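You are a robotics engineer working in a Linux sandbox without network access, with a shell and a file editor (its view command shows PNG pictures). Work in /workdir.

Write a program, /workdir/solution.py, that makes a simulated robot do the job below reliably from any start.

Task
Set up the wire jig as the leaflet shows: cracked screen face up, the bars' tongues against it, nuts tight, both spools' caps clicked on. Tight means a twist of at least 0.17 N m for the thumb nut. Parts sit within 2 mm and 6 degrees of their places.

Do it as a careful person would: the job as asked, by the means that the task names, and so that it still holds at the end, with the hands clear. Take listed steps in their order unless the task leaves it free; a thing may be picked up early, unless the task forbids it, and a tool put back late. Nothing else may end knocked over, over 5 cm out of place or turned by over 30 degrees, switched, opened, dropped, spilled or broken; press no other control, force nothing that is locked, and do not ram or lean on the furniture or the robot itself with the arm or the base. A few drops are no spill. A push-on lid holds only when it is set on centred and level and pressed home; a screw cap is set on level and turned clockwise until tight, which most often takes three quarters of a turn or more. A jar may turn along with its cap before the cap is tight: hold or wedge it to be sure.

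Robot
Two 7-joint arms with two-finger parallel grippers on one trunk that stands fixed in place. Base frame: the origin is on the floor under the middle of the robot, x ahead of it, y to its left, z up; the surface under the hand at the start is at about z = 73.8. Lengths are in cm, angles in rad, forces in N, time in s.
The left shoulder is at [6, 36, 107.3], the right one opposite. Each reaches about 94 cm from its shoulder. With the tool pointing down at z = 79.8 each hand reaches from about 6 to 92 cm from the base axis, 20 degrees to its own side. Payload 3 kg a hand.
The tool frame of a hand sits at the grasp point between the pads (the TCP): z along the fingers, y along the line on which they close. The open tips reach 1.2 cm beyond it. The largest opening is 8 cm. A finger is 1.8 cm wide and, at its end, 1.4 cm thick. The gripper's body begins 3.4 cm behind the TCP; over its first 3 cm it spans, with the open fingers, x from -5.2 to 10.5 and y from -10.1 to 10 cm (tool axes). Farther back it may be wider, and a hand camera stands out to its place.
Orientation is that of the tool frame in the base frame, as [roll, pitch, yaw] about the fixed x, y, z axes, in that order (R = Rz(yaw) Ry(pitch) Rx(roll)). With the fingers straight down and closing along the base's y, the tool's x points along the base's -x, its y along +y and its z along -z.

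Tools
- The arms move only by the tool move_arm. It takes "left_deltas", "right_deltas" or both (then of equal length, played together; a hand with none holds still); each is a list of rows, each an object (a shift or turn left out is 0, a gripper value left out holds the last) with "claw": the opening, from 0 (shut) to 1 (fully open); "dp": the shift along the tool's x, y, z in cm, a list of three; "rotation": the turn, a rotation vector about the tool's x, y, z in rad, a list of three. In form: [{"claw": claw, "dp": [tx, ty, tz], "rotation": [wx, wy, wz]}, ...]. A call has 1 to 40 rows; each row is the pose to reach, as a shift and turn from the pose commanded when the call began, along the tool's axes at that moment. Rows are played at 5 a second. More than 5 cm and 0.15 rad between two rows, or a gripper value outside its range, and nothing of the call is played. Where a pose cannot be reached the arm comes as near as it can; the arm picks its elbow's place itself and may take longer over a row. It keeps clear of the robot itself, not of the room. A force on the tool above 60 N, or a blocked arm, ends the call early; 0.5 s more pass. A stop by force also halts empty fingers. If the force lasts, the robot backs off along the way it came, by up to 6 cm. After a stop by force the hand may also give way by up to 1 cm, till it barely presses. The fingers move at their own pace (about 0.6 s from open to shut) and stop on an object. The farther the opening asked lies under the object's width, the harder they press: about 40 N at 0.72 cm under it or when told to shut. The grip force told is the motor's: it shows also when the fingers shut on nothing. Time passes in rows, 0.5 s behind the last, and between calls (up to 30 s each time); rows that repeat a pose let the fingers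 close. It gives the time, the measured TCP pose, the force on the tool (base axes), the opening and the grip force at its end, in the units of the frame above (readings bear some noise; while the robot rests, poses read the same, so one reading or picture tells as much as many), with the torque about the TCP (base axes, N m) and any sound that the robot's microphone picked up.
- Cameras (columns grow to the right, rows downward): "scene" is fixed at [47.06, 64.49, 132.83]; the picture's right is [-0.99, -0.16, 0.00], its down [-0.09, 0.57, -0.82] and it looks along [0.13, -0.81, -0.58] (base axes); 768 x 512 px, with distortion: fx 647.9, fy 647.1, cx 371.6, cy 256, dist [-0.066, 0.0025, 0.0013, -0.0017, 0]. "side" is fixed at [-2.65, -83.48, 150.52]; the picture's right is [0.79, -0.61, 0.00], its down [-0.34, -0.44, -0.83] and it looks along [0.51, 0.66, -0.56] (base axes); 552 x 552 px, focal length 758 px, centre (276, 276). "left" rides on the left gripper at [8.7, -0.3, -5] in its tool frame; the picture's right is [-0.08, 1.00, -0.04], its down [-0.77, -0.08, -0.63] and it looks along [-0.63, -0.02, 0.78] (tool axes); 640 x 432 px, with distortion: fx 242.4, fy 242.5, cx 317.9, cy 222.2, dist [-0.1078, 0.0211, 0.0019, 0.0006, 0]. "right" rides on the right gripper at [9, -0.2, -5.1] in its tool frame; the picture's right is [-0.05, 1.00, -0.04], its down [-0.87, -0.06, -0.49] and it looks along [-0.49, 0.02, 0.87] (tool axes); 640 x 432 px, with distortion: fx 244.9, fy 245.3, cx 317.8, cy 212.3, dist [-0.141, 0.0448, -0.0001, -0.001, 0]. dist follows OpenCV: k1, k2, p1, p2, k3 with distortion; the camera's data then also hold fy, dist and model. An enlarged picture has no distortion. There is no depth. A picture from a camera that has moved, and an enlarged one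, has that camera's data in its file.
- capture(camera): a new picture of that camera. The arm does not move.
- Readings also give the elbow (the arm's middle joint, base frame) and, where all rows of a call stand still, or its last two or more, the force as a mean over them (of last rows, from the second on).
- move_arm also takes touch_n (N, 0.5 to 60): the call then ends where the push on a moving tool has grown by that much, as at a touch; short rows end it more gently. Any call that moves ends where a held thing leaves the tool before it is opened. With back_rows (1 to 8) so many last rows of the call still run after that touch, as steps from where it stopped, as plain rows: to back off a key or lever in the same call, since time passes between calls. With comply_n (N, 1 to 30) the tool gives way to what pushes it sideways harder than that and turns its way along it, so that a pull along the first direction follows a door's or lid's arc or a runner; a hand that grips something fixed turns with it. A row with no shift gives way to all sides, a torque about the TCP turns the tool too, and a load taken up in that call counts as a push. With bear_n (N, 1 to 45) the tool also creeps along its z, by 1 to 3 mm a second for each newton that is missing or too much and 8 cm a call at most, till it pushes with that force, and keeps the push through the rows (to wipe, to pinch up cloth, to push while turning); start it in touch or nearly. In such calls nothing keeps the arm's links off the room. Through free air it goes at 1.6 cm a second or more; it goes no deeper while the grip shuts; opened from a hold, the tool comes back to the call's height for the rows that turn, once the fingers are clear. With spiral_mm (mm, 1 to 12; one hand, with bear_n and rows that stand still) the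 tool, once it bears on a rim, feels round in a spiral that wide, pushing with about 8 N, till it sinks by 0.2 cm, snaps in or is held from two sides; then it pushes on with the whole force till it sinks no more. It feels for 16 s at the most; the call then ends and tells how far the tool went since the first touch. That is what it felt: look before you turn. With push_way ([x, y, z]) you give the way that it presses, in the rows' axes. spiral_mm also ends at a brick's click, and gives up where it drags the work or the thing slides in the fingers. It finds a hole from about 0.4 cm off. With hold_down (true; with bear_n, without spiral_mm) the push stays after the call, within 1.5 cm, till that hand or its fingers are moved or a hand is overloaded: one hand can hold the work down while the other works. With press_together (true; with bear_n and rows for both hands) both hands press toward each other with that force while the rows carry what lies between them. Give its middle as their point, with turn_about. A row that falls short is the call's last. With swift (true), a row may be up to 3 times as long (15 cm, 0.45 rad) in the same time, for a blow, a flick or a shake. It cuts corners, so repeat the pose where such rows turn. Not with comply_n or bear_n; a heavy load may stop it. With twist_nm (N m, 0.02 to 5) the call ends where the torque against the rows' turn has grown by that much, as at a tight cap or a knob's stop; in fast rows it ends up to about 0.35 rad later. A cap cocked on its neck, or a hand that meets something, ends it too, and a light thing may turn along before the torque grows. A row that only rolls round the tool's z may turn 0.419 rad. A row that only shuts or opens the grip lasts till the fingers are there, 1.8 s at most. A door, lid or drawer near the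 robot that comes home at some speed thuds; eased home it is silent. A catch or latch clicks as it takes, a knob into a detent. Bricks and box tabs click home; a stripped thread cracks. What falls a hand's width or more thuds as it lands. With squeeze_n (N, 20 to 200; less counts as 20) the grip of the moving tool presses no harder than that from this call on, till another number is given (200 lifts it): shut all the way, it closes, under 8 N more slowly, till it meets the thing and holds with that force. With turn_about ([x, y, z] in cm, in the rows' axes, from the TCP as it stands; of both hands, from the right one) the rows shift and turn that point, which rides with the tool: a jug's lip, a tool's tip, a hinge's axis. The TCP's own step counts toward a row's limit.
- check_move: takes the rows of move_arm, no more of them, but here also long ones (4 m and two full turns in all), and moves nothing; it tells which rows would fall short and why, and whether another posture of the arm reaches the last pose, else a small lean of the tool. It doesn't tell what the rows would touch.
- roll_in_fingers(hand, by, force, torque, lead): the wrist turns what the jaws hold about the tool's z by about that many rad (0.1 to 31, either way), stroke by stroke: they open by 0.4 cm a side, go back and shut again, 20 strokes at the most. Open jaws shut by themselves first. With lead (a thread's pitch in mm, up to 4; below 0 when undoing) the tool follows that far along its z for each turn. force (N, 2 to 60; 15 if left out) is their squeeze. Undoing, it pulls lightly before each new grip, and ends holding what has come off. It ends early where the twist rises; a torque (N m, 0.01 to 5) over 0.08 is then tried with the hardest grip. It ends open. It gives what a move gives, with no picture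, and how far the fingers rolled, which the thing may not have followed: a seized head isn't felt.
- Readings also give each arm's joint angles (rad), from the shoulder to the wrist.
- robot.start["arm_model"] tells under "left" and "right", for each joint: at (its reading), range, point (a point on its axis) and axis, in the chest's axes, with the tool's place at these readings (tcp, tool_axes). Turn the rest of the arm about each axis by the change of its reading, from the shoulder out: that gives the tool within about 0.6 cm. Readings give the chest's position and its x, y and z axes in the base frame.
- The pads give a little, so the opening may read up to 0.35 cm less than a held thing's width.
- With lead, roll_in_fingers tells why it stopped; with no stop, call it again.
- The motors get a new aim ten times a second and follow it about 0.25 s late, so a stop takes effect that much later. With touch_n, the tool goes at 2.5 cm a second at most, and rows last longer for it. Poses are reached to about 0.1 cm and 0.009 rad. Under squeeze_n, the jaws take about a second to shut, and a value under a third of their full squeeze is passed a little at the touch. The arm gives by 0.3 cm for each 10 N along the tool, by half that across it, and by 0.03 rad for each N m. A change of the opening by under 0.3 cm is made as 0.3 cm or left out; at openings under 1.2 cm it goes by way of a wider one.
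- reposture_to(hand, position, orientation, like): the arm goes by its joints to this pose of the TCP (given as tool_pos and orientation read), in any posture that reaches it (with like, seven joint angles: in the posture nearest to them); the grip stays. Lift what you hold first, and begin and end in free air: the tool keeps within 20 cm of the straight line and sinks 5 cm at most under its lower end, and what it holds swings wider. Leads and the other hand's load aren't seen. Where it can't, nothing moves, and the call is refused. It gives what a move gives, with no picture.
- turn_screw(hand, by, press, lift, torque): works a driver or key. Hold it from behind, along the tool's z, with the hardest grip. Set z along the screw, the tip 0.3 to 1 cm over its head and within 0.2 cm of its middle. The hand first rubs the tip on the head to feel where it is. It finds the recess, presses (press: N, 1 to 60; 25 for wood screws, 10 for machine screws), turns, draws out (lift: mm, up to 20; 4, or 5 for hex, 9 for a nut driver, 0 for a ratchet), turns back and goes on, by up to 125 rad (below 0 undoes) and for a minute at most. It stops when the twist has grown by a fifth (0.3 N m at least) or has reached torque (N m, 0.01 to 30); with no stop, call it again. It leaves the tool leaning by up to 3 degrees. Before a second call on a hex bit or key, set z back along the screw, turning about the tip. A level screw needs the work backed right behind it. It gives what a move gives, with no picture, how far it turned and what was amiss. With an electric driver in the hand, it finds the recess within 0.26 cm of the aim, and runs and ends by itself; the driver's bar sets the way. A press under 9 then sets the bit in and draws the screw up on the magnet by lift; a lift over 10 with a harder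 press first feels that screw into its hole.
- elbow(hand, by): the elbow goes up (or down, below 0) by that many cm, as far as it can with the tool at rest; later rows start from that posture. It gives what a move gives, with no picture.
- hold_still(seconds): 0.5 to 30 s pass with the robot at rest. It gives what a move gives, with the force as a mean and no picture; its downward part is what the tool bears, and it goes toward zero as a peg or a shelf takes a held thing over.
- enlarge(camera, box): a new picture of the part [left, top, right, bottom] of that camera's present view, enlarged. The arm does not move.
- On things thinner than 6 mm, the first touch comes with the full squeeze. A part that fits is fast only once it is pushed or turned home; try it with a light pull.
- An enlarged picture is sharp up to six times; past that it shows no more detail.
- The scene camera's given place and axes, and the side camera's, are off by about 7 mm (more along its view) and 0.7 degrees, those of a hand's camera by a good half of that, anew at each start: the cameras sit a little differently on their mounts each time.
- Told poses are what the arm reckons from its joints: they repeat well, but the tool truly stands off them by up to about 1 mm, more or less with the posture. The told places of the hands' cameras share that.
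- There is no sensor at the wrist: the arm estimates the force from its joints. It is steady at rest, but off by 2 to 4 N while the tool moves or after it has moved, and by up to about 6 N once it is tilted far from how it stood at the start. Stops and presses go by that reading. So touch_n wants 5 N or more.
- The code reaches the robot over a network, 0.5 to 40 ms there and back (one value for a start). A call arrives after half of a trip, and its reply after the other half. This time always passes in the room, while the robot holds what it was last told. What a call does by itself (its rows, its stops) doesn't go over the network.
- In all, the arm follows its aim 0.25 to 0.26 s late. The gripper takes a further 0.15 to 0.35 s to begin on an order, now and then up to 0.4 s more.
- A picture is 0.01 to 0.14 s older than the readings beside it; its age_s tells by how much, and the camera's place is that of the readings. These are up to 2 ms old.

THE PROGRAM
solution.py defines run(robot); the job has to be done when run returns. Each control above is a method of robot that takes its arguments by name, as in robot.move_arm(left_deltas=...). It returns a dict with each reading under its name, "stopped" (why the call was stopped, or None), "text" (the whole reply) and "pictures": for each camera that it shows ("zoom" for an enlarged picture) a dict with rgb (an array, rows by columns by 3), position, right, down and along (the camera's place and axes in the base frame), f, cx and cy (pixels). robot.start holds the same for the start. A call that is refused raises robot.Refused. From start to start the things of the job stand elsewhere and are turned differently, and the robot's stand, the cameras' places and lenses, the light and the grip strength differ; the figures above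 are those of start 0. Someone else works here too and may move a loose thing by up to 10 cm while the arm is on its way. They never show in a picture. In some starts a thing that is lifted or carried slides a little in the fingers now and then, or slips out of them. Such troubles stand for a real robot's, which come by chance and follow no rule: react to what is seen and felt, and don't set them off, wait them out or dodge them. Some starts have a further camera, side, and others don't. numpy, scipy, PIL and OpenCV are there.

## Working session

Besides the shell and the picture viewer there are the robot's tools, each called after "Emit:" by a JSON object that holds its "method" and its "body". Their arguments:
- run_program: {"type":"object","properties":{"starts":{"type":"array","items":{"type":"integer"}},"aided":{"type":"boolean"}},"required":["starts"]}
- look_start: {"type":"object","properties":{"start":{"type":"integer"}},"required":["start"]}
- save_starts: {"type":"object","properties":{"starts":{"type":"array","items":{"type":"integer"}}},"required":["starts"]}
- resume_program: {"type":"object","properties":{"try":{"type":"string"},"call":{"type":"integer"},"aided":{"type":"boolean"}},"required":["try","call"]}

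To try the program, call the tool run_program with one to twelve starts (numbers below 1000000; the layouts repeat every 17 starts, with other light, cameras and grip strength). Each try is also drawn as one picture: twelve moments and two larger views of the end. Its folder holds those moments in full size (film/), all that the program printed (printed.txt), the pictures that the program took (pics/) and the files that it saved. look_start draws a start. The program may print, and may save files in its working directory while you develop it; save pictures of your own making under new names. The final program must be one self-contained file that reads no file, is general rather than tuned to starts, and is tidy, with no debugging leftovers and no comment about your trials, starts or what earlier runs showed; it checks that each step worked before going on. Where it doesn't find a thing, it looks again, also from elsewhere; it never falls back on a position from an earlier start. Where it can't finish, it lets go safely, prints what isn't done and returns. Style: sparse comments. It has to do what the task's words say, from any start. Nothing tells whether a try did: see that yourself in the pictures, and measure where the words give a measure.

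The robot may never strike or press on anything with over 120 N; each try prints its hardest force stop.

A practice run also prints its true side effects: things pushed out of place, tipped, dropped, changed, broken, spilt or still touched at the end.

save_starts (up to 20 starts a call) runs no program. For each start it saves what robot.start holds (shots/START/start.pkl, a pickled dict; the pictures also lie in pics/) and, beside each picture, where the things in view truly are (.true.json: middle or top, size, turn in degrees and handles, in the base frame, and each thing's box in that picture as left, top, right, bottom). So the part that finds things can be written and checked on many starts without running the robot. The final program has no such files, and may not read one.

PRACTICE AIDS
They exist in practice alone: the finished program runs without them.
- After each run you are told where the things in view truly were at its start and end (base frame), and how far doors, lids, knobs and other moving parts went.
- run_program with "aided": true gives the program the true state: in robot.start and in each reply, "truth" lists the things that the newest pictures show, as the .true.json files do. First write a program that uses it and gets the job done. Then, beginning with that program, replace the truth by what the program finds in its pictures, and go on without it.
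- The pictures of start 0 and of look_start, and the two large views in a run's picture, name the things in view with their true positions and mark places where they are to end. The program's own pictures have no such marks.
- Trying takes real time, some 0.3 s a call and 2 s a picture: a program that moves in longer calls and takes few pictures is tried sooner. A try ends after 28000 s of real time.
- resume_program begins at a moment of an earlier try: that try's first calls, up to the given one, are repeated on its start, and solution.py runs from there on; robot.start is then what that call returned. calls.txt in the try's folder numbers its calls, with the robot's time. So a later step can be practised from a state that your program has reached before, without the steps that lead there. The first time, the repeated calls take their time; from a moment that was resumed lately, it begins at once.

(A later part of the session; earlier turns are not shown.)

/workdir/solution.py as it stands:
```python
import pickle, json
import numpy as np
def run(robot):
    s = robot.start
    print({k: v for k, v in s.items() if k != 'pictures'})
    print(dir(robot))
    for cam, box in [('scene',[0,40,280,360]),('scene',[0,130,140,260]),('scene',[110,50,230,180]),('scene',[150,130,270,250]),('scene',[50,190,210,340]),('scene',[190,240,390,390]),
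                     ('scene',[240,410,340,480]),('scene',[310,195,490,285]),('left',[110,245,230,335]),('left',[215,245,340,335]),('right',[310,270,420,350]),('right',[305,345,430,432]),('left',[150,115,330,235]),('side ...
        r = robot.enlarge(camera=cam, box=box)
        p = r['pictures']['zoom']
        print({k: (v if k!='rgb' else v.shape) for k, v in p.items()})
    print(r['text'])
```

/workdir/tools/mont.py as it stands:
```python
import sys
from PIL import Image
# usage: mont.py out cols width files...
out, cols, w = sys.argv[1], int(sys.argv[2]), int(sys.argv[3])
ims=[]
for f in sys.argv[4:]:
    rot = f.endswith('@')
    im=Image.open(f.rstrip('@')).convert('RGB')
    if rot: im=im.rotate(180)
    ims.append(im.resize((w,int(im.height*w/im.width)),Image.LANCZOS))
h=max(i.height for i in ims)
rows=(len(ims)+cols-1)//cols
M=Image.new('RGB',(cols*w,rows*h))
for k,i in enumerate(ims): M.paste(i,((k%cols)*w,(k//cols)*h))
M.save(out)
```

```bash
cd /workdir; mkdir -p src; cat > src/exp_base.py <<'EOF'
import pickle, json, time
import numpy as np, cv2
from scipy.spatial.transform import Rotation as Ro
def Rz(a): return Ro.from_rotvec([0,0,a]).as_matrix()
DOWN = np.diag([-1.,1,-1])
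def ori(yaw, pitch=0, roll=0):
    return Rz(np.radians(yaw)) @ DOWN @ Ro.from_rotvec([0,np.radians(pitch),0]).as_matrix() @ Ro.from_rotvec([np.radians(roll),0,0]).as_matrix()
class X:
    def __init__(s, robot):
        s.r=robot; s.st=dict(robot.start); s.log=[]
    def upd(s, r, show=False):
        s.st.update(r)
        if show: print(r['text'])
        return r
    def pose(s,h):
        return np.array(s.st[h+'_tool_pos']), Ro.from_euler('xyz', s.st[h+'_orientation']).as_matrix()
    def brief(s,h,tag=''):
        st=s.st
        extra=[l for l in st['text'].split('\n') if not l.startswith(('left_','right_','chest','clock'))]
        print(tag, 't',st['clock'], st[h+'_tool_pos'], st[h+'_orientation'], 'F',st[h+'_ft_force'],'T',st[h+'_torque'],'gap',st[h+'_finger_gap'],st[h+'_gripper_force'], extra)
    def go(s,h,p=None,R=None,claw=None,step=4.0,rstep=0.14,hold=0,**kw):
        for _ in range(5):
            p0,R0=s.pose(h)
            if p is None: p=p0
            if R is None: R=R0
            d=R0.T@(np.array(p)-p0); w=Ro.from_matrix(R0.T@R).as_rotvec()
            n=int(max(1,np.ceil(np.linalg.norm(d)/step),np.ceil(np.linalg.norm(w)/rstep)))
            rows=[{'dp':list(d*k/n),'rotation':list(w*k/n)} for k in range(1,n+1)]
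            rows+= [dict(rows[-1]) for _ in range(hold)]
            if claw is not None:
                for r in rows: r['claw']=claw
            r=s.upd(s.r.move_arm(**{h+'_deltas':rows[:40]},**kw))
            if n<=40 or r['stopped']: break
        return r
    def cap(s,cam,tag=''):
        r=s.r.capture(camera=cam); p=r['pictures'][cam]; s.keep(p,cam,tag); return p
    def zoom(s,cam,box,tag=''):
        r=s.r.enlarge(camera=cam,box=[int(b) for b in box]); p=r['pictures']['zoom']; s.keep(p,cam,tag); return p
    def keep(s,p,cam,tag):
        s.log.append(dict(pic=dict(p),cam=cam,tag=tag,st={k:v for k,v in s.st.items() if k not in('pictures','text')}))
    def cam(s,cam):
        c=dict(s.r.start['pictures'][cam]) if cam in s.r.start.get('pictures',{}) else None
        if not hasattr(s,'c0'): s.c0={}
        if cam not in s.c0:
            if c is None or s.r.start['clock']>0:
                c=dict(s.cap(cam)); st=s.st
            else: st=s.r.start
            s.c0[cam]=(c,dict(st))
        c,st=s.c0[cam]; c=dict(c)
        if cam in('left','right'):
            p0=np.array(st[cam+'_tool_pos']);R0=Ro.from_euler('xyz',st[cam+'_orientation']).as_matrix()
            p,R=s.pose(cam); D=R@R0.T
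            c['position']=p+D@(c['position']-p0)
            for k in('right','down','along'): c[k]=D@c[k]
        return c
    def zoom_at(s,cam,P,rad,tag=''):
        c=s.cam(cam); d=np.array(P)-c['position']; z=d@c['along']; x,y=d@c['right']/z,d@c['down']/z
        k=c.get('dist',[0,0]); r2=x*x+y*y; g=1+k[0]*r2+k[1]*r2*r2
        u,v=c['cx']+c['f']*x*g,c['cy']+c['f']*y*g; H,W=c['rgb'].shape[:2]
        hh=rad/z*c['f']; hw=hh*W/H
        return s.zoom(cam,[max(0,u-hw),max(0,v-hh),min(W,u+hw),min(H,v+hh)],tag)
    def save(s): pickle.dump(s.log,open('log.pkl','wb'))
EOF
cat > src/e1.py <<'EOF'
def run(robot):
    x=X(robot)
    C=np.array([69.2,-2.4,75.6])
    t=time.time()
    r=x.go('right',[50,-40,105],ori(0)); print(r.keys(), r['pictures'].keys(), time.time()-t); print(r['text'])
    def view(h,target,dist,yaw,pitch,roll=0):
        R=ori(yaw,pitch,roll)
        ray=R@np.array([-0.17,0,0.985])
        cam=np.array(target)-dist*ray
        p=cam-R@np.array([8.8,0,-5])
        x.go(h,p,R); x.brief(h,'view'); p1,R1=x.pose(h); print('  err',np.round(p1-p,3),np.round(Ro.from_matrix(R.T@R1).as_rotvec(),4))
    for (dist,yaw,pitch) in [(24,-9,10),(24,-99,10),(24,81,10),(24,-9,-25),(24,-80,-25),(24,50,-25)]:
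        view('left',C,dist,yaw,pitch)
        x.cap('left','full')
        x.zoom_at('left',C,10 if abs(yaw)<30 else 13,'plate')
    ex=Rz(np.radians(-99))[:,0]; ey=Rz(np.radians(-99))[:,1]
    view('left',C+9.5*ex,15,-9,10); x.zoom_at('left',C+9.5*ex,4,'studs')
    view('left',C-9.5*ex,17,-60,-35); x.zoom_at('left',C-9.5*ex+[0,0,1],3,'studs'); x.zoom_at('left',C-6.2*ey+[0,0,1.3],2.5,'spindle')
    x.go('left',[58,12,90],ori(-90)); x.zoom_at('scene',[58,12,93],7,'fingers')
    x.go('left',[58,12,90],ori(-90),claw=0.3,hold=5); x.zoom_at('scene',[58,12,92],4,'fingers'); x.cap('left','fingers')
    r=robot.capture(camera='left'); print(r.keys(), r['text'])
    print(robot.check_move(left_deltas=[{'dp':[0,40,0]}]))
    x.save()
EOF
cat src/exp_base.py src/e1.py > solution.py
```

```text
(no output)
```

Emit:
{"method": "run_program", "body": {"starts": [0]}}

```text
start 0: the program ran to its end; ended at 24 s after 31 calls; force stops 0; side effects: none; picture: runs/004_start0/film.png
truly, at the start (base frame, cm): cracked screen middle [54.0, 0.6, 75.2], turned -33.0 degrees; clamp bar middle [82.3, 12.9, 74.7], turned -179.0 degrees; clamp bar middle [73.7, 13.2, 74.9], turned 36.0 degrees; clamp bar middle [65.0, 20.2, 74.9], turned -156.0 degrees; clamp bar middle [60.6, 19.9, 74.9], turned -107.0 degrees; wire spool middle [57.9, -15.6, 75.0], turned -37.0 degrees; wire spool middle [53.9, -25.8, 75.0], turned 82.0 degrees; thumb nut middle [73.9, -21.7, 75.1], turned -139.0 degrees; thumb nut middle [69.4, -28.1, 75.1], turned -37.0 degrees; thumb nut middle [61.3, -22.5, 75.1], turned -10.0 degrees; thumb nut middle [60.6, -30.1, 75.1], turned -59.0 degrees; spindle cap middle [48.4, -20.6, 75.2], turned -31.0 degrees; spindle cap middle [45.2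, -25.0, 75.2], turned 158.0 degrees; jig board middle [63.2, -1.4, 74.4], turned -99.0 degrees; wire jig plate middle [69.2, -2.4, 76.4], turned -99.0 degrees; spray cap middle [63.7, -52.3, 75.2], turned 26.0 degrees
truly, at the end (base frame, cm): cracked screen middle [54.0, 0.6, 75.2], turned -33.0 degrees; clamp bar middle [82.3, 12.9, 74.7], turned -179.0 degrees; clamp bar middle [73.7, 13.2, 74.9], turned 36.0 degrees; clamp bar middle [65.0, 20.2, 74.9], turned -156.0 degrees; clamp bar middle [60.6, 19.9, 74.9], turned -107.0 degrees; wire spool middle [57.9, -15.6, 75.0], turned -37.0 degrees; wire spool middle [53.9, -25.8, 75.0], turned 82.0 degrees; thumb nut middle [73.9, -21.7, 75.1], turned -139.0 degrees; thumb nut middle [69.4, -28.1, 75.1], turned -37.0 degrees; thumb nut middle [61.3, -22.5, 75.1], turned -10.0 degrees; thumb nut middle [60.6, -30.1, 75.1], turned -59.0 degrees; spindle cap middle [48.4, -20.6, 75.2], turned -31.0 degrees; spindle cap middle [45.2, -25.0, 75.2], turned 158.0 degrees; jig board middle [63.2, -1.4, 74.4], turned -99.0 degrees; wire jig plate middle [69.2, -2.4, 76.4], turned -99.0 degrees; swab tube middle [74.7, 39.0, 78.6], turned 75.0 degrees
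row 22 (row 22: joint 7 at its end (1 is at the shoulder); short by 0.5 cm and 0.087 rad)', "left joints allow a turn about the tool's z of: [0.0, -6.283]"]
  err [-0.264 -1.228 -0.077] [ 0.0422  0.0033 -0.2283]
view t 13.6 [70.23, 4.25, 93.16] [-3.14, -0.171, -1.513] F [0.0, -3.1, 0.5] T [0.28, 0.03, 0.06] gap 8.0 0.0 ['left hand out of reach, approached as far as the arm can: row 1 (row 1: joint 7 at its end (1 is at the shoulder); short by 0.5 cm and 0.122 rad)', "left joints allow a turn about the tool's z of: [0.0, -5.76]"]
  err [ 4.586  6.087 -1.328] [-0.2379  0.4336 -1.7911]
view t 14.4 [70.22, 4.22, 93.16] [-3.14, -0.17, -1.513] F [0.9, -2.5, -0.4] T [0.22, 0.09, -0.01] gap 8.0 0.0 ['left hand out of reach, approached as far as the arm can: row 1 (row 1: joint 7 at its end (1 is at the shoulder); short by 0.2 cm and 0.14 rad)', "left joints allow a turn about the tool's z of: [0.0, -5.76]"]
  err [ 1.645  3.075 -1.328] [-0.4021  0.0505 -3.0027]
view t 15.1 [70.2, 4.14, 93.11] [-3.131, -0.169, -1.515] F [0.8, -1.7, 2.6] T [0.2, 0.09, -0.09] gap 8.0 0.1 ['left hand out of reach, approached as far as the arm can: row 1 (row 1: joint 7 at its end (1 is at the shoulder); short by 1.3 cm and 0.122 rad)', "left joints allow a turn about the tool's z of: [0.0, -5.585]"]
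  err [ 3.314  9.298 -1.378] [-0.0922  0.572  -0.7613]
view t 15.9 [70.19, 4.16, 93.12] [-3.131, -0.169, -1.515] F [0.7, -1.7, 2.8] T [0.2, 0.08, -0.09] gap 8.0 0.1 ['left hand out of reach, approached as far as the arm can: row 1 (row 1: joint 7 at its end (1 is at the shoulder); short by 1.5 cm and 0.14 rad)', "left joints allow a turn about the tool's z of: [0.0, -5.585]"]
  err [-5.28  17.171  8.979] [ 0.3126 -0.0133 -1.7579]
view t 16.6 [70.19, 4.16, 93.12] [-3.131, -0.169, -1.515] F [0.7, -1.6, 2.9] T [0.2, 0.08, -0.1] gap 8.0 0.0 ['left hand out of reach, approached as far as the arm can: row 1 (row 1: joint 7 at its end (1 is at the shoulder); short by 0.3 cm and 0.14 rad)', "left joints allow a turn about the tool's z of: [0.0, -5.585]"]
  err [ 0.452 -4.465  4.509] [-0.5878  0.2303 -2.6325]
dict_keys(['stopped', 'text', 'taken', 'pictures']) taken
{'stopped': None, 'text': 'left hand would fall short: row 1 (row 1: the arm is stretched; short by 15.2 cm and 0.0 rad; no clear posture reaches the last pose from here)', 'left hand would fall short': 'row 1 (row 1: the arm is stretched; short by 15.2 cm and 0.0 rad; no clear posture reaches the last pose from here)', 'pictures': {}}
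```

```bash
cd /workdir; head -c 3500 runs/004_start0/printed.txt; ls runs/004_start0 runs/004_start0/pics | tr '\n' ' '
```

```text
dict_keys(['stopped', 'text', 'clock', 'left_tool_pos', 'left_orientation', 'left_ft_force', 'left_torque', 'left_finger_gap', 'left_gripper_force', 'left_joint angles', 'left_elbow', 'right_tool_pos', 'right_orientation', 'right_ft_force', 'right_torque', 'right_finger_gap', 'right_gripper_force', 'right_joint angles', 'right_elbow', "right joints allow a turn about the tool's z of", 'chest position', 'chest axes', 'pictures']) dict_keys([]) 0.8764214515686035
clock: 1.2
left_tool_pos: [59.17, 10.16, 104.58]
left_orientation: [3.141, 0.0, -3.141]
left_ft_force: [0.5, -1.3, 0.4]
left_torque: [0.05, 0.18, -0.03]
left_finger_gap: 8.0
left_gripper_force: 0.0
left_joint angles: [0.356, 0.154, 0.101, 1.941, -0.017, 1.049, 0.464]
left_elbow: [17.81, 30.69, 137.29]
right_tool_pos: [49.98, -40.05, 105.02]
right_orientation: [3.138, 0.002, 3.142]
right_ft_force: [-1.1, 0.3, 1.1]
right_torque: [0.0, -0.06, -0.03]
right_finger_gap: 8.0
right_gripper_force: 0.0
right_joint angles: [-0.042, -0.295, -0.049, 2.447, -0.014, 0.988, -0.082]
right_elbow: [4.71, -36.39, 139.9]
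right joints allow a turn about the tool's z of: [2.269, -4.363]
chest position: [0.01, -0.01, 107.31]
chest axes: [[1.0, 0.0, 0.0], [0.0, 1.0, -0.0001], [0.0, 0.0001, 1.0]]
view t 3.1 [73.7, -1.18, 95.14] [-3.141, -0.142, 3.018] F [-0.5, -1.2, 2.6] T [0.13, -0.21, -0.01] gap 8.0 0.0 ['left hand out of reach, approached as far as the arm can: row 6 (row 6: the arm is stretched; short by 1.0 cm and 0.017 rad)', "left joints allow a turn about the tool's z of: [4.014, -1.745]"]
  err [-3.288  2.454  2.003] [ 0.0059 -0.0325 -0.0331]
view t 6.3 [67.91, -10.08, 93.17] [-3.14, -0.178, 1.407] F [-0.5, -0.5, 0.8] T [0.1, -0.15, -0.07] gap 8.0 0.2 ["left joints allow a turn about the tool's z of: [2.793, -3.316]"]
  err [-0.056  0.108  0.033] [0.0004 0.0035 0.0066]
view t 12.1 [70.17, 4.16, 93.06] [-3.14, -0.178, -1.496] F [1.7, -0.6, 0.8] T [-0.02, 0.2, -0.12] gap 8.0 0.2 ['left hand out of reach, approached as far as the arm can: row 22 (row 22: joint 7 at its end (1 is at the shoulder); short by 0.5 cm and 0.087 rad)', "left joints allow a turn about the tool's z of: [0.0, -6.283]"]
  err [-0.264 -1.228 -0.077] [ 0.0422  0.0033 -0.2283]
view t 13.6 [70.23, 4.25, 93.16] [-3.14, -0.171, -1.513] F [0.0, -3.1, 0.5] T [0.28, 0.03, 0.06] gap 8.0 0.0 ['left hand out of reach, approached as far as the arm can: row 1 (row 1: joint 7 at its end (1 is at the shoulder); short by 0.5 cm and 0.122 rad)', "left joints allow a turn about the tool's z of: [0.0, -5.76]"]
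  err [ 4.586  6.087 -1.328] [-0.2379  0.4336 -1.7911]
view t 14.4 [70.22, 4.22, 93.16] [-3.14, -0.17, -1.513] F [0.9, -2.5, -0.4] T [0.22, 0.09, -0.01] gap 8.0 0.0 ['left hand out of reach, approached as far as the arm can: row 1 (row 1: joint 7 at its end (1 is at the shoulder); short by 0.2 cm and 0.14 rad)', "left joints allow a turn about the tool's z of: [0.0, -5.76]"]
  err [ 1.645  3.075 -1.328] [-0.4021  0.0505 -3.0027]
view t 15.1 [70.2, 4.14, 93.11] [-3.131, -0.169, -1.515] F [0.8, -1.7, 2.6] T [0.2, 0.09, -0.09] gap 8.0 0.1 ['left hand out of reach, approached as far as the arm can: row 1 (row 1: joint 7 at its end (1 is at the shoulder); short by 1.3 cm and 0.122 rad)', "left joints allow a turn about the tool's z of: [0.0, -5.585]"]
  err [ 3.314  9.298 -1.378] [-0.0922  0.572  -0.7613]
view t 15.9 [70.19, 4.16, 93.12] [-3.131, -0.169, -1.515] F [0.7, -1.7, 2.8] T [0.2, 0.08, -0.09] gap 8.0 0.1 ['left hand out of reach, approaruns/004_start0: calls.txt film film.png log.pkl pics printed.txt solution.py  runs/004_start0/pics: 000_left.json 000_left.png 000_right.json 000_right.png 000_scene.json 000_scene.png 000_side.json 000_side.png 003_left.json 003_left.png 004_zoom.json 004_zoom.png 007_left.json 007_left.png 008_zoom.json 008_zoom.png 011_left.json 011_left.png 012_zoom.json 012_zoom.png 014_left.json 014_left.png 015_zoom.json 015_zoom.png 017_left.json 017_left.png 018_zoom.json 018_zoom.png 020_left.json 020_left.png 021_zoom.json 021_zoom.png 023_zoom.json 023_zoom.png 025_zoom.json 025_zoom.png 026_zoom.json 026_zoom.png 029_zoom.json 029_zoom.png 031_zoom.json 031_zoom.png 032_left.json 032_left.png 033_left.json 033_left.png 
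```

```bash
cd /workdir; P=runs/004_start0/pics; python3 tools/mont.py tmp/a.png 2 760 $P/004_zoom.png $P/008_zoom.png $P/007_left.png $P/032_left.png
```

```text
(no output)
```

View /workdir/tmp/a.png

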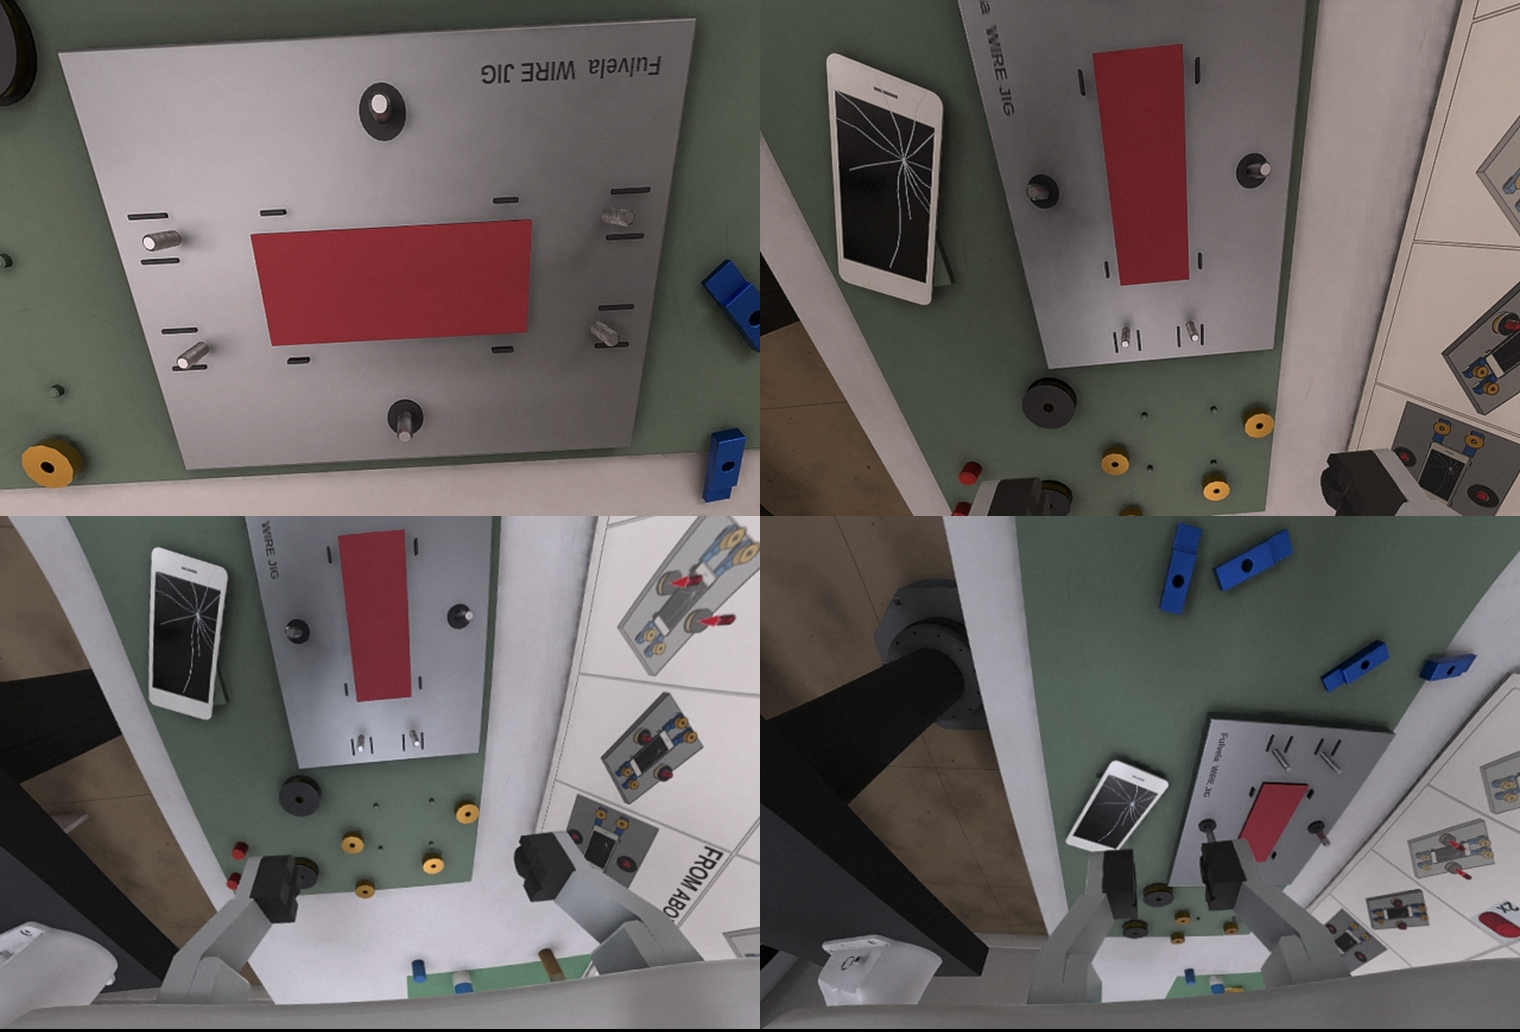

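```bash
cd /workdir; cat >> src/exp_base.py <<'EOF'

SH={'left':np.array([6,36,107.3]),'right':np.array([6,-36,107.3])}
def frame(yaw, tilt=(0,0)):
    return Ro.from_rotvec([tilt[0],tilt[1],0]).as_matrix() @ Rz(yaw) @ DOWN
def unframe(R):
    z=R[:,2]; ax=np.cross([0,0,-1],z); n=np.linalg.norm(ax)
    t=ax/n*np.arctan2(n,-z[2]) if n>1e-9 else np.zeros(3)
    M=Ro.from_rotvec(-t).as_matrix()@R@DOWN
    return np.arctan2(M[1,0],M[0,0]), t[:2]
def stretch(h,p,R):
    v=np.array(p)-20.7*R[:,2]-SH[h]; a=v@R[:,2]
    return np.hypot(a,np.sqrt(v@v-a*a)-8.8)
def near(a,b): return b+(a-b+np.pi)%(2*np.pi)-np.pi
def azim(h,p): return np.arctan2(p[1]-SH[h][1],p[0]-SH[h][0])
def go(s,h,p=None,R=None,claw=None,step=4.0,rstep=0.14,hold=0,**kw):
    sg=1 if h=='left' else -1
    for _ in range(5):
        p0,R0=s.pose(h)
        if p is None: p=p0
        if R is None: R=R0
        p=np.array(p,float)
        y0,t0=unframe(R0); y1,t1=unframe(R)
        y0=near(y0,azim(h,p0)+sg*s.st[h+'_joint angles'][6]); y1=near(y1,azim(h,p)-sg*0.785)
        n=int(max(1,np.ceil(np.linalg.norm(p-p0)/step),np.ceil((abs(y1-y0)+np.linalg.norm(t1-t0))/rstep)))
        rows=[]
        for k in range(1,n+1):
            a=k/n
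            rows.append({'dp':list(R0.T@(p-p0)*a),'rotation':list(Ro.from_matrix(R0.T@frame(y0+a*(y1-y0),t0+a*(t1-t0))).as_rotvec())})
        rows+= [dict(rows[-1]) for _ in range(hold)]
        if claw is not None:
            for r in rows: r['claw']=claw
        r=s.upd(s.r.move_arm(**{h+'_deltas':rows[:40]},**kw))
        if n<=40 or r['stopped']: break
    return r
X.go=go
def err(s,h,p,R):
    p1,R1=s.pose(h); return np.round(p1-p,3),np.round(Ro.from_matrix(R.T@R1).as_rotvec(),4)
X.err=err
def view(x,h,target,dist,yaw,pitch,roll=0):
    R=ori(yaw,pitch,roll)
    ray=R@np.array([-0.3,0,0.954])
    p=np.array(target)-dist*ray-R@np.array([8.8,0,-5])
    if stretch(h,p,R)>71.5: print('too far',yaw,pitch,stretch(h,p,R)); return False
    x.go(h,p,R); print('view',np.round(p,1),x.err(h,p,R)); return True
X.view=view
EOF
cat > src/e2.py <<'EOF'
def run(robot):
    x=X(robot)
    C=np.array([69.2,-2.4,75.6])
    ex=Rz(np.radians(-99))[:,0]; ey=Rz(np.radians(-99))[:,1]
    x.go('left',[50,35,105],ori(0))
    h='right'
    for (dist,yaw,pitch) in [(24,-9,0),(24,-70,5),(24,81,5),(24,171,5),(24,171,-20),(24,81,-25),(24,-9,-25)]:
        if x.view(h,C,dist,yaw,pitch):
            x.zoom_at(h,C,10 if abs(np.sin(np.radians(yaw)))<.5 else 13,'plate')
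            x.zoom_at(h,C+8*ex,4,'studs')
            x.zoom_at(h,C-5*ey+[0,0,1],3,'spindle')
    x.view(h,C+9.5*ex,19,30,-35); x.zoom_at(h,C+9.5*ex+[0,0,1],3,'side'); x.zoom_at(h,C-6.2*ey+[0,0,1.3],2.5,'side')
    x.zoom_at(h,[73.9,-21.7,75.1],2,'side');x.zoom_at(h,[54,0.6,75.1],5,'side')
    p=np.array([66,-12,84.]);R=ori(81)
    for k in range(6):
        x.go(h,p,R); print('settle',x.err(h,p,R))
    for k in range(2):
        x.upd(robot.hold_still(seconds=2)); print('hold',x.err(h,p,R))
    for d in ([0,0,-2],[0,0,-2],[0,0,2],[.1,0,0],[0,.1,0],[-.05,-.05,0]):
        p=p+d
        for k in range(3):
            x.go(h,p,R,step=0.5); print('step',d,x.err(h,p,R))
    x.go(h,[50,-20,95],ori(0))
    x.go('left',[50,12,102],ori(-90,-45))
    x.zoom_at('left',[50,-20,100],9,'hand')
    x.zoom_at('left',[50,-20,96],3,'hand')
    x.go(h,[50,-20,95],ori(90),claw=0.3)
    x.zoom_at('left',[50,-20,100],9,'hand')
    x.zoom_at('left',[50,-20,96.5],3.5,'hand')
    x.save()
EOF
cat src/exp_base.py src/e2.py > solution.py
```

```text
(no output)
```

Emit:
{"method": "run_program", "body": {"starts": [0], "aided": true}}

```text
start 0: the program ran to its end; ended at 61 s after 63 calls; force stops 0; side effects: none; picture: runs/005_start0/film.png
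truly, at the start (base frame, cm): cracked screen middle [54.0, 0.6, 75.2], turned -33.0 degrees; clamp bar middle [82.3, 12.9, 74.7], turned -179.0 degrees; clamp bar middle [73.7, 13.2, 74.9], turned 36.0 degrees; clamp bar middle [65.0, 20.2, 74.9], turned -156.0 degrees; clamp bar middle [60.6, 19.9, 74.9], turned -107.0 degrees; wire spool middle [57.9, -15.6, 75.0], turned -37.0 degrees; wire spool middle [53.9, -25.8, 75.0], turned 82.0 degrees; thumb nut middle [73.9, -21.7, 75.1], turned -139.0 degrees; thumb nut middle [69.4, -28.1, 75.1], turned -37.0 degrees; thumb nut middle [61.3, -22.5, 75.1], turned -10.0 degrees; thumb nut middle [60.6, -30.1, 75.1], turned -59.0 degrees; spindle cap middle [48.4, -20.6, 75.2], turned -31.0 degrees; spindle cap middle [45.2, -25.0, 75.2], turned 158.0 degrees; jig board middle [63.2, -1.4, 74.4], turned -99.0 degrees; wire jig plate middle [69.2, -2.4, 76.4], turned -99.0 degrees; spray cap middle [63.7, -52.3, 75.2], turned 26.0 degrees
truly, at the end (base frame, cm): cracked screen middle [54.0, 0.6, 75.2], turned -33.0 degrees; clamp bar middle [82.3, 12.9, 74.7], turned -179.0 degrees; clamp bar middle [73.7, 13.2, 74.9], turned 36.0 degrees; clamp bar middle [65.0, 20.2, 74.9], turned -156.0 degrees; clamp bar middle [60.6, 19.9, 74.9], turned -107.0 degrees; wire spool middle [57.9, -15.6, 75.0], turned -37.0 degrees; wire spool middle [53.9, -25.8, 75.0], turned 82.0 degrees; thumb nut middle [73.9, -21.7, 75.1], turned -139.0 degrees; thumb nut middle [69.4, -28.1, 75.1], turned -37.0 degrees; thumb nut middle [61.3, -22.5, 75.1], turned -10.0 degrees; thumb nut middle [60.6, -30.1, 75.1], turned -59.0 degrees; spindle cap middle [48.4, -20.6, 75.2], turned -31.0 degrees; spindle cap middle [45.2, -25.0, 75.2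], turned 158.0 degrees; jig board middle [63.2, -1.4, 74.4], turned -99.0 degrees; wire jig plate middle [69.2, -2.4, 76.4], turned -99.0 degrees; spray cap middle [63.7, -52.3, 75.2], turned 26.0 degrees
, -0.0049]))
view [66.1 -1.9 93.3] (array([-0.005,  0.047,  0.002]), array([0.0032, 0.0017, 0.0039]))
too far 171 -20 73.20093263357116
view [68.2 -8.4 92.5] (array([-0.034, -0.002,  0.105]), array([0.0015, 0.0013, 0.0019]))
view [63.2 -1.4 92.5] (array([ 0.028, -0.036, -0.035]), array([ 0.005 , -0.0017, -0.0013]))
view [ 63.4 -14.3  88.1] (array([ 0.057,  0.028, -0.06 ]), array([-0.0016, -0.0011,  0.    ]))
settle (array([-0.09,  0.04, -0.01]), array([-0.0016,  0.001 , -0.0029]))
settle (array([ 0.04, -0.06, -0.02]), array([ 0.0004,  0.002 , -0.0019]))
settle (array([0.  , 0.05, 0.09]), array([ 0.0004,  0.002 , -0.0019]))
settle (array([ 0.05, -0.01, -0.06]), array([-0.0016, -0.007 , -0.0019]))
settle (array([ 0.06, -0.01, -0.07]), array([-0.0004,  0.002 ,  0.0071]))
settle (array([-0.07, -0.01,  0.09]), array([ 0.0016,  0.002 , -0.0019]))
hold (array([-0.06, -0.01,  0.08]), array([ 0.0006,  0.002 , -0.0019]))
hold (array([-0.06, -0.01,  0.08]), array([ 0.0006,  0.002 , -0.0019]))
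step [0, 0, -2] (array([-0.03,  0.  ,  0.  ]), array([ 0.0006,  0.002 , -0.0019]))
step [0, 0, -2] (array([ 0.01, -0.06,  0.02]), array([-0.0016, -0.007 , -0.0019]))
step [0, 0, -2] (array([-0.02,  0.07,  0.03]), array([ 0.0004,  0.002 , -0.0019]))
step [0, 0, -2] (array([ 0.01,  0.  , -0.08]), array([-0.0006,  0.001 ,  0.0071]))
step [0, 0, -2] (array([0.02, 0.01, 0.04]), array([ 0.0016,  0.002 , -0.0019]))
step [0, 0, -2] (array([0.02, 0.01, 0.03]), array([-0.0004,  0.002 , -0.0019]))
step [0, 0, 2] (array([ 0.05, -0.08, -0.07]), array([-0.0004,  0.002 ,  0.0001]))
step [0, 0, 2] (array([-0.07,  0.04,  0.03]), array([-0.0016, -0.007 , -0.0019]))
step [0, 0, 2] (array([ 0.02, -0.03,  0.03]), array([0.0006, 0.002 , 0.0001]))
step [0.1, 0, 0] (array([ 0.01, -0.03, -0.07]), array([ 0.0006,  0.002 , -0.0019]))
step [0.1, 0, 0] (array([-0.02,  0.09,  0.04]), array([0.0004, 0.002 , 0.0091]))
step [0.1, 0, 0] (array([ 0.02, -0.01,  0.06]), array([-0.0016, -0.007 , -0.0019]))
step [0, 0.1, 0] (array([-0.02,  0.01, -0.09]), array([-0.0006,  0.002 ,  0.0001]))
step [0, 0.1, 0] (array([-0.02, -0.01,  0.02]), array([ 0.0016,  0.002 , -0.0019]))
step [0, 0.1, 0] (array([-0.02, -0.01,  0.01]), array([ 0.0016,  0.002 , -0.0019]))
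step [-0.05, -0.05, 0] (array([ 0.04, -0.1 ,  0.02]), array([ 0.0016,  0.002 , -0.0019]))
step [-0.05, -0.05, 0] (array([ 0.04,  0.09, -0.06]), array([-0.0026, -0.007 , -0.0019]))
step [-0.05, -0.05, 0] (array([-0.05, -0.02,  0.04]), array([0.0016, 0.002 , 0.0091]))
```

```bash
cd /workdir; R=$(ls -d runs/* | tail -1); cat $R/printed.txt; F=($(ls $R/pics/*zoom.png | tail -8)); python3 tools/mont.py tmp/a.png 2 640 ${F[@]:0:4};  python3 tools/mont.py tmp/b.png 2 640 ${F[@]:4:4}
```

```text
view [70.8 -2.7 93.5] (array([-0.04 ,  0.08 ,  0.014]), array([-0.0016, -0.001 ,  0.0005]))
view [70.3 -5.4 93.3] (array([ 0.041, -0.077,  0.072]), array([ 0.0013, -0.0003,  0.0029]))
view [69.7  0.7 93.3] (array([-0.033, -0.015, -0.068]), array([-0.0002, -0.0013, -0.0049]))
view [66.1 -1.9 93.3] (array([-0.005,  0.047,  0.002]), array([0.0032, 0.0017, 0.0039]))
too far 171 -20 73.20093263357116
view [68.2 -8.4 92.5] (array([-0.034, -0.002,  0.105]), array([0.0015, 0.0013, 0.0019]))
view [63.2 -1.4 92.5] (array([ 0.028, -0.036, -0.035]), array([ 0.005 , -0.0017, -0.0013]))
view [ 63.4 -14.3  88.1] (array([ 0.057,  0.028, -0.06 ]), array([-0.0016, -0.0011,  0.    ]))
settle (array([-0.09,  0.04, -0.01]), array([-0.0016,  0.001 , -0.0029]))
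settle (array([ 0.04, -0.06, -0.02]), array([ 0.0004,  0.002 , -0.0019]))
settle (array([0.  , 0.05, 0.09]), array([ 0.0004,  0.002 , -0.0019]))
settle (array([ 0.05, -0.01, -0.06]), array([-0.0016, -0.007 , -0.0019]))
settle (array([ 0.06, -0.01, -0.07]), array([-0.0004,  0.002 ,  0.0071]))
settle (array([-0.07, -0.01,  0.09]), array([ 0.0016,  0.002 , -0.0019]))
hold (array([-0.06, -0.01,  0.08]), array([ 0.0006,  0.002 , -0.0019]))
hold (array([-0.06, -0.01,  0.08]), array([ 0.0006,  0.002 , -0.0019]))
step [0, 0, -2] (array([-0.03,  0.  ,  0.  ]), array([ 0.0006,  0.002 , -0.0019]))
step [0, 0, -2] (array([ 0.01, -0.06,  0.02]), array([-0.0016, -0.007 , -0.0019]))
step [0, 0, -2] (array([-0.02,  0.07,  0.03]), array([ 0.0004,  0.002 , -0.0019]))
step [0, 0, -2] (array([ 0.01,  0.  , -0.08]), array([-0.0006,  0.001 ,  0.0071]))
step [0, 0, -2] (array([0.02, 0.01, 0.04]), array([ 0.0016,  0.002 , -0.0019]))
step [0, 0, -2] (array([0.02, 0.01, 0.03]), array([-0.0004,  0.002 , -0.0019]))
step [0, 0, 2] (array([ 0.05, -0.08, -0.07]), array([-0.0004,  0.002 ,  0.0001]))
step [0, 0, 2] (array([-0.07,  0.04,  0.03]), array([-0.0016, -0.007 , -0.0019]))
step [0, 0, 2] (array([ 0.02, -0.03,  0.03]), array([0.0006, 0.002 , 0.0001]))
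step [0.1, 0, 0] (array([ 0.01, -0.03, -0.07]), array([ 0.0006,  0.002 , -0.0019]))
step [0.1, 0, 0] (array([-0.02,  0.09,  0.04]), array([0.0004, 0.002 , 0.0091]))
step [0.1, 0, 0] (array([ 0.02, -0.01,  0.06]), array([-0.0016, -0.007 , -0.0019]))
step [0, 0.1, 0] (array([-0.02,  0.01, -0.09]), array([-0.0006,  0.002 ,  0.0001]))
step [0, 0.1, 0] (array([-0.02, -0.01,  0.02]), array([ 0.0016,  0.002 , -0.0019]))
step [0, 0.1, 0] (array([-0.02, -0.01,  0.01]), array([ 0.0016,  0.002 , -0.0019]))
step [-0.05, -0.05, 0] (array([ 0.04, -0.1 ,  0.02]), array([ 0.0016,  0.002 , -0.0019]))
step [-0.05, -0.05, 0] (array([ 0.04,  0.09, -0.06]), array([-0.0026, -0.007 , -0.0019]))
step [-0.05, -0.05, 0] (array([-0.05, -0.02,  0.04]), array([0.0016, 0.002 , 0.0091]))
```

View /workdir/tmp/a.png

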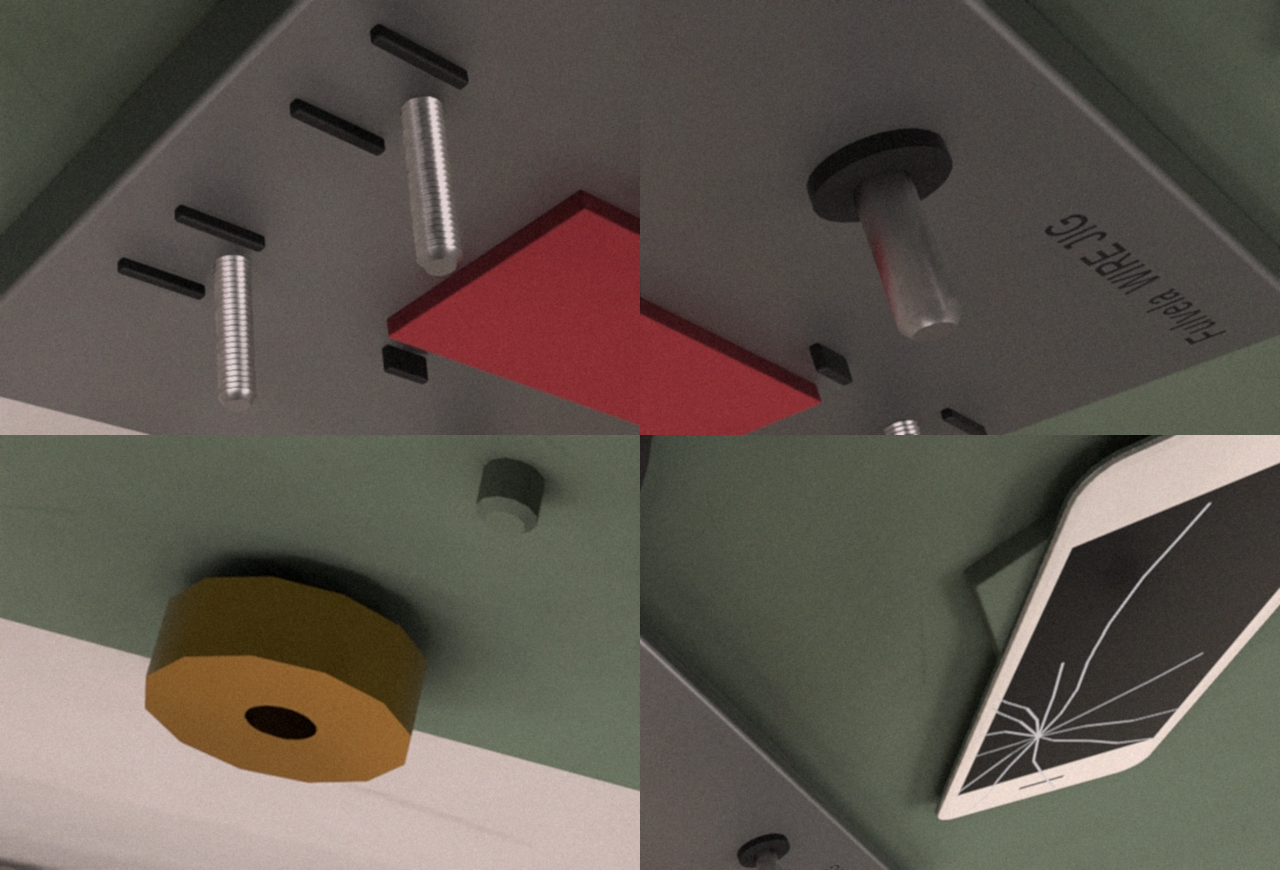

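View /workdir/tmp/b.png

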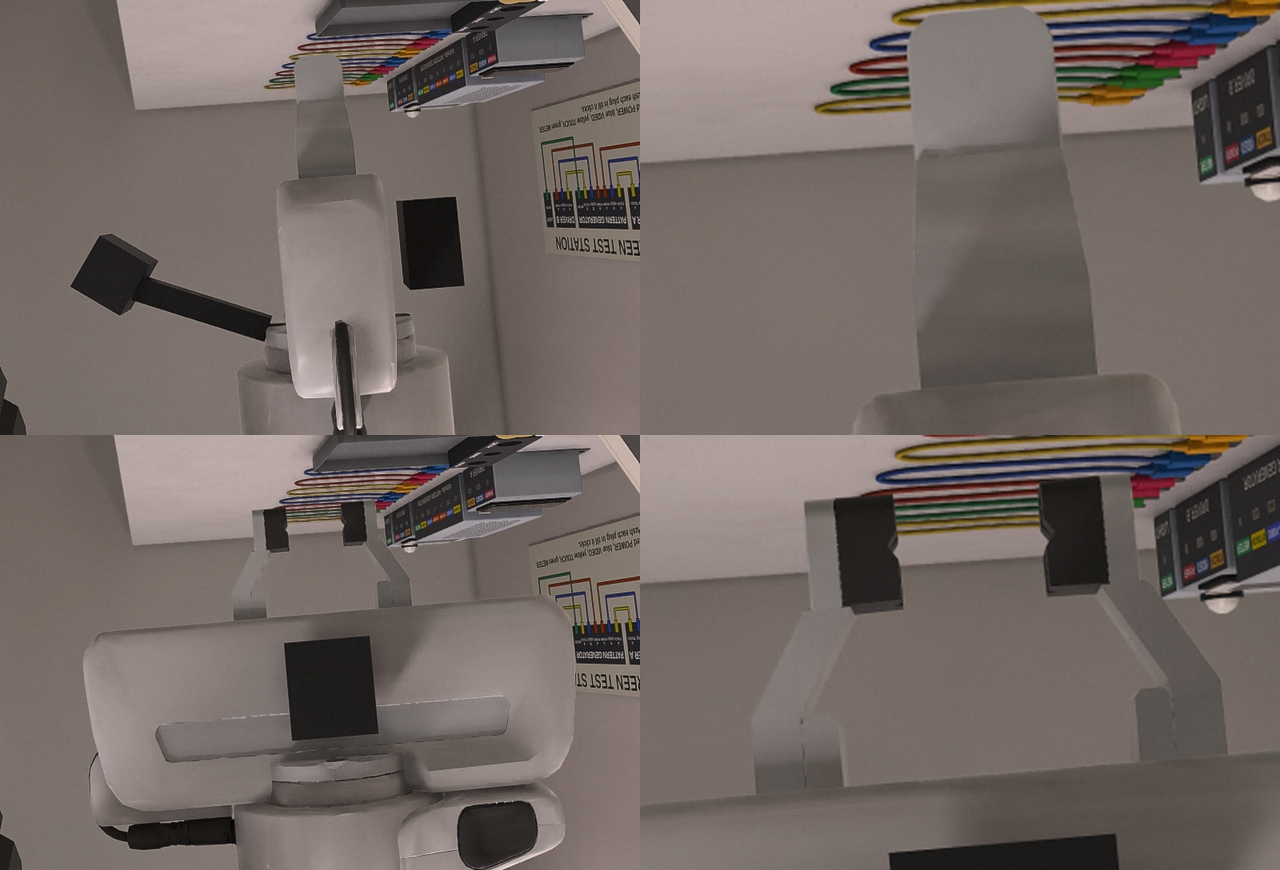

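```bash
cd /workdir; cat > src/e3.py <<'EOF'
def run(robot):
    x=X(robot); h='right'
    x.go('left',[50,35,105],ori(0))
    p=np.array([66,-12,84.]);R=ori(81)
    x.go(h,p,R)
    q0=np.array(x.st[h+'_joint angles'])
    def rel(d,n=1,hold=0,tag='',**kw):
        nonlocal p,q0
        d=np.array(d,float)
        rows=[{'dp':list(R.T@d*k/n)} for k in range(1,n+1)]; rows+=[rows[-1]]*hold
        x.upd(robot.move_arm(right_deltas=rows,**kw)); p=p+d
        e,w=x.err(h,p,R); q=np.array(x.st[h+'_joint angles'])
        print(tag,d,n,hold,np.round(e*100).astype(int),np.round(w*1000).astype(int),np.round((q-q0)*1000).astype(int),x.st[h+'_ft_force']); q0=q
    for k in range(4): rel([0,0,0])
    rel([0,0,0],10)
    for k in range(8): rel([0.02,0,0])
    for k in range(6): rel([-0.02,0,0])
    for k in range(6): rel([0,0.02,0])
    for k in range(6): rel([0,0,-.2],2)
    for k in range(2):
        rel([0,0,2],10);rel([0,0,-2],10); rel([0,0,2],4,6);rel([0,0,-2],4,6);  rel([0,0,2],30);rel([0,0,-2],30)
    print('.\n'*1500)
EOF
cat src/exp_base.py src/e3.py > solution.py; sed -i "s/print('.\\\\n'\*1500)/print(' '*3000)/" solution.py
```

```text
(no output)
```

Emit:
{"method": "run_program", "body": {"starts": [0], "aided": true}}

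```text
start 0: the program ran to its end; ended at 76 s after 45 calls; force stops 0; side effects: none; picture: runs/006_start0/film.png
truly, at the start (base frame, cm): cracked screen middle [54.0, 0.6, 75.2], turned -33.0 degrees; clamp bar middle [82.3, 12.9, 74.7], turned -179.0 degrees; clamp bar middle [73.7, 13.2, 74.9], turned 36.0 degrees; clamp bar middle [65.0, 20.2, 74.9], turned -156.0 degrees; clamp bar middle [60.6, 19.9, 74.9], turned -107.0 degrees; wire spool middle [57.9, -15.6, 75.0], turned -37.0 degrees; wire spool middle [53.9, -25.8, 75.0], turned 82.0 degrees; thumb nut middle [73.9, -21.7, 75.1], turned -139.0 degrees; thumb nut middle [69.4, -28.1, 75.1], turned -37.0 degrees; thumb nut middle [61.3, -22.5, 75.1], turned -10.0 degrees; thumb nut middle [60.6, -30.1, 75.1], turned -59.0 degrees; spindle cap middle [48.4, -20.6, 75.2], turned -31.0 degrees; spindle cap middle [45.2, -25.0, 75.2], turned 158.0 degrees; jig board middle [63.2, -1.4, 74.4], turned -99.0 degrees; wire jig plate middle [69.2, -2.4, 76.4], turned -99.0 degrees; spray cap middle [63.7, -52.3, 75.2], turned 26.0 degrees
truly, at the end (base frame, cm): cracked screen middle [54.0, 0.6, 75.2], turned -33.0 degrees; clamp bar middle [82.3, 12.9, 74.7], turned -179.0 degrees; clamp bar middle [73.7, 13.2, 74.9], turned 36.0 degrees; clamp bar middle [65.0, 20.2, 74.9], turned -156.0 degrees; clamp bar middle [60.6, 19.9, 74.9], turned -107.0 degrees; wire spool middle [57.9, -15.6, 75.0], turned -37.0 degrees; wire spool middle [53.9, -25.8, 75.0], turned 82.0 degrees; thumb nut middle [73.9, -21.7, 75.1], turned -139.0 degrees; thumb nut middle [69.4, -28.1, 75.1], turned -37.0 degrees; thumb nut middle [61.3, -22.5, 75.1], turned -10.0 degrees; thumb nut middle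 [60.6, -30.1, 75.1], turned -59.0 degrees; spindle cap middle [48.4, -20.6, 75.2], turned -31.0 degrees; spindle cap middle [45.2, -25.0, 75.2], turned 158.0 degrees; wire jig plate middle [69.2, -2.4, 76.4], turned -99.0 degrees; jig board middle [63.2, -1.4, 74.4], turned -99.0 degrees; wire jig leaflet middle [95.0, -11.7, 87.8], turned -100.0 degrees
```

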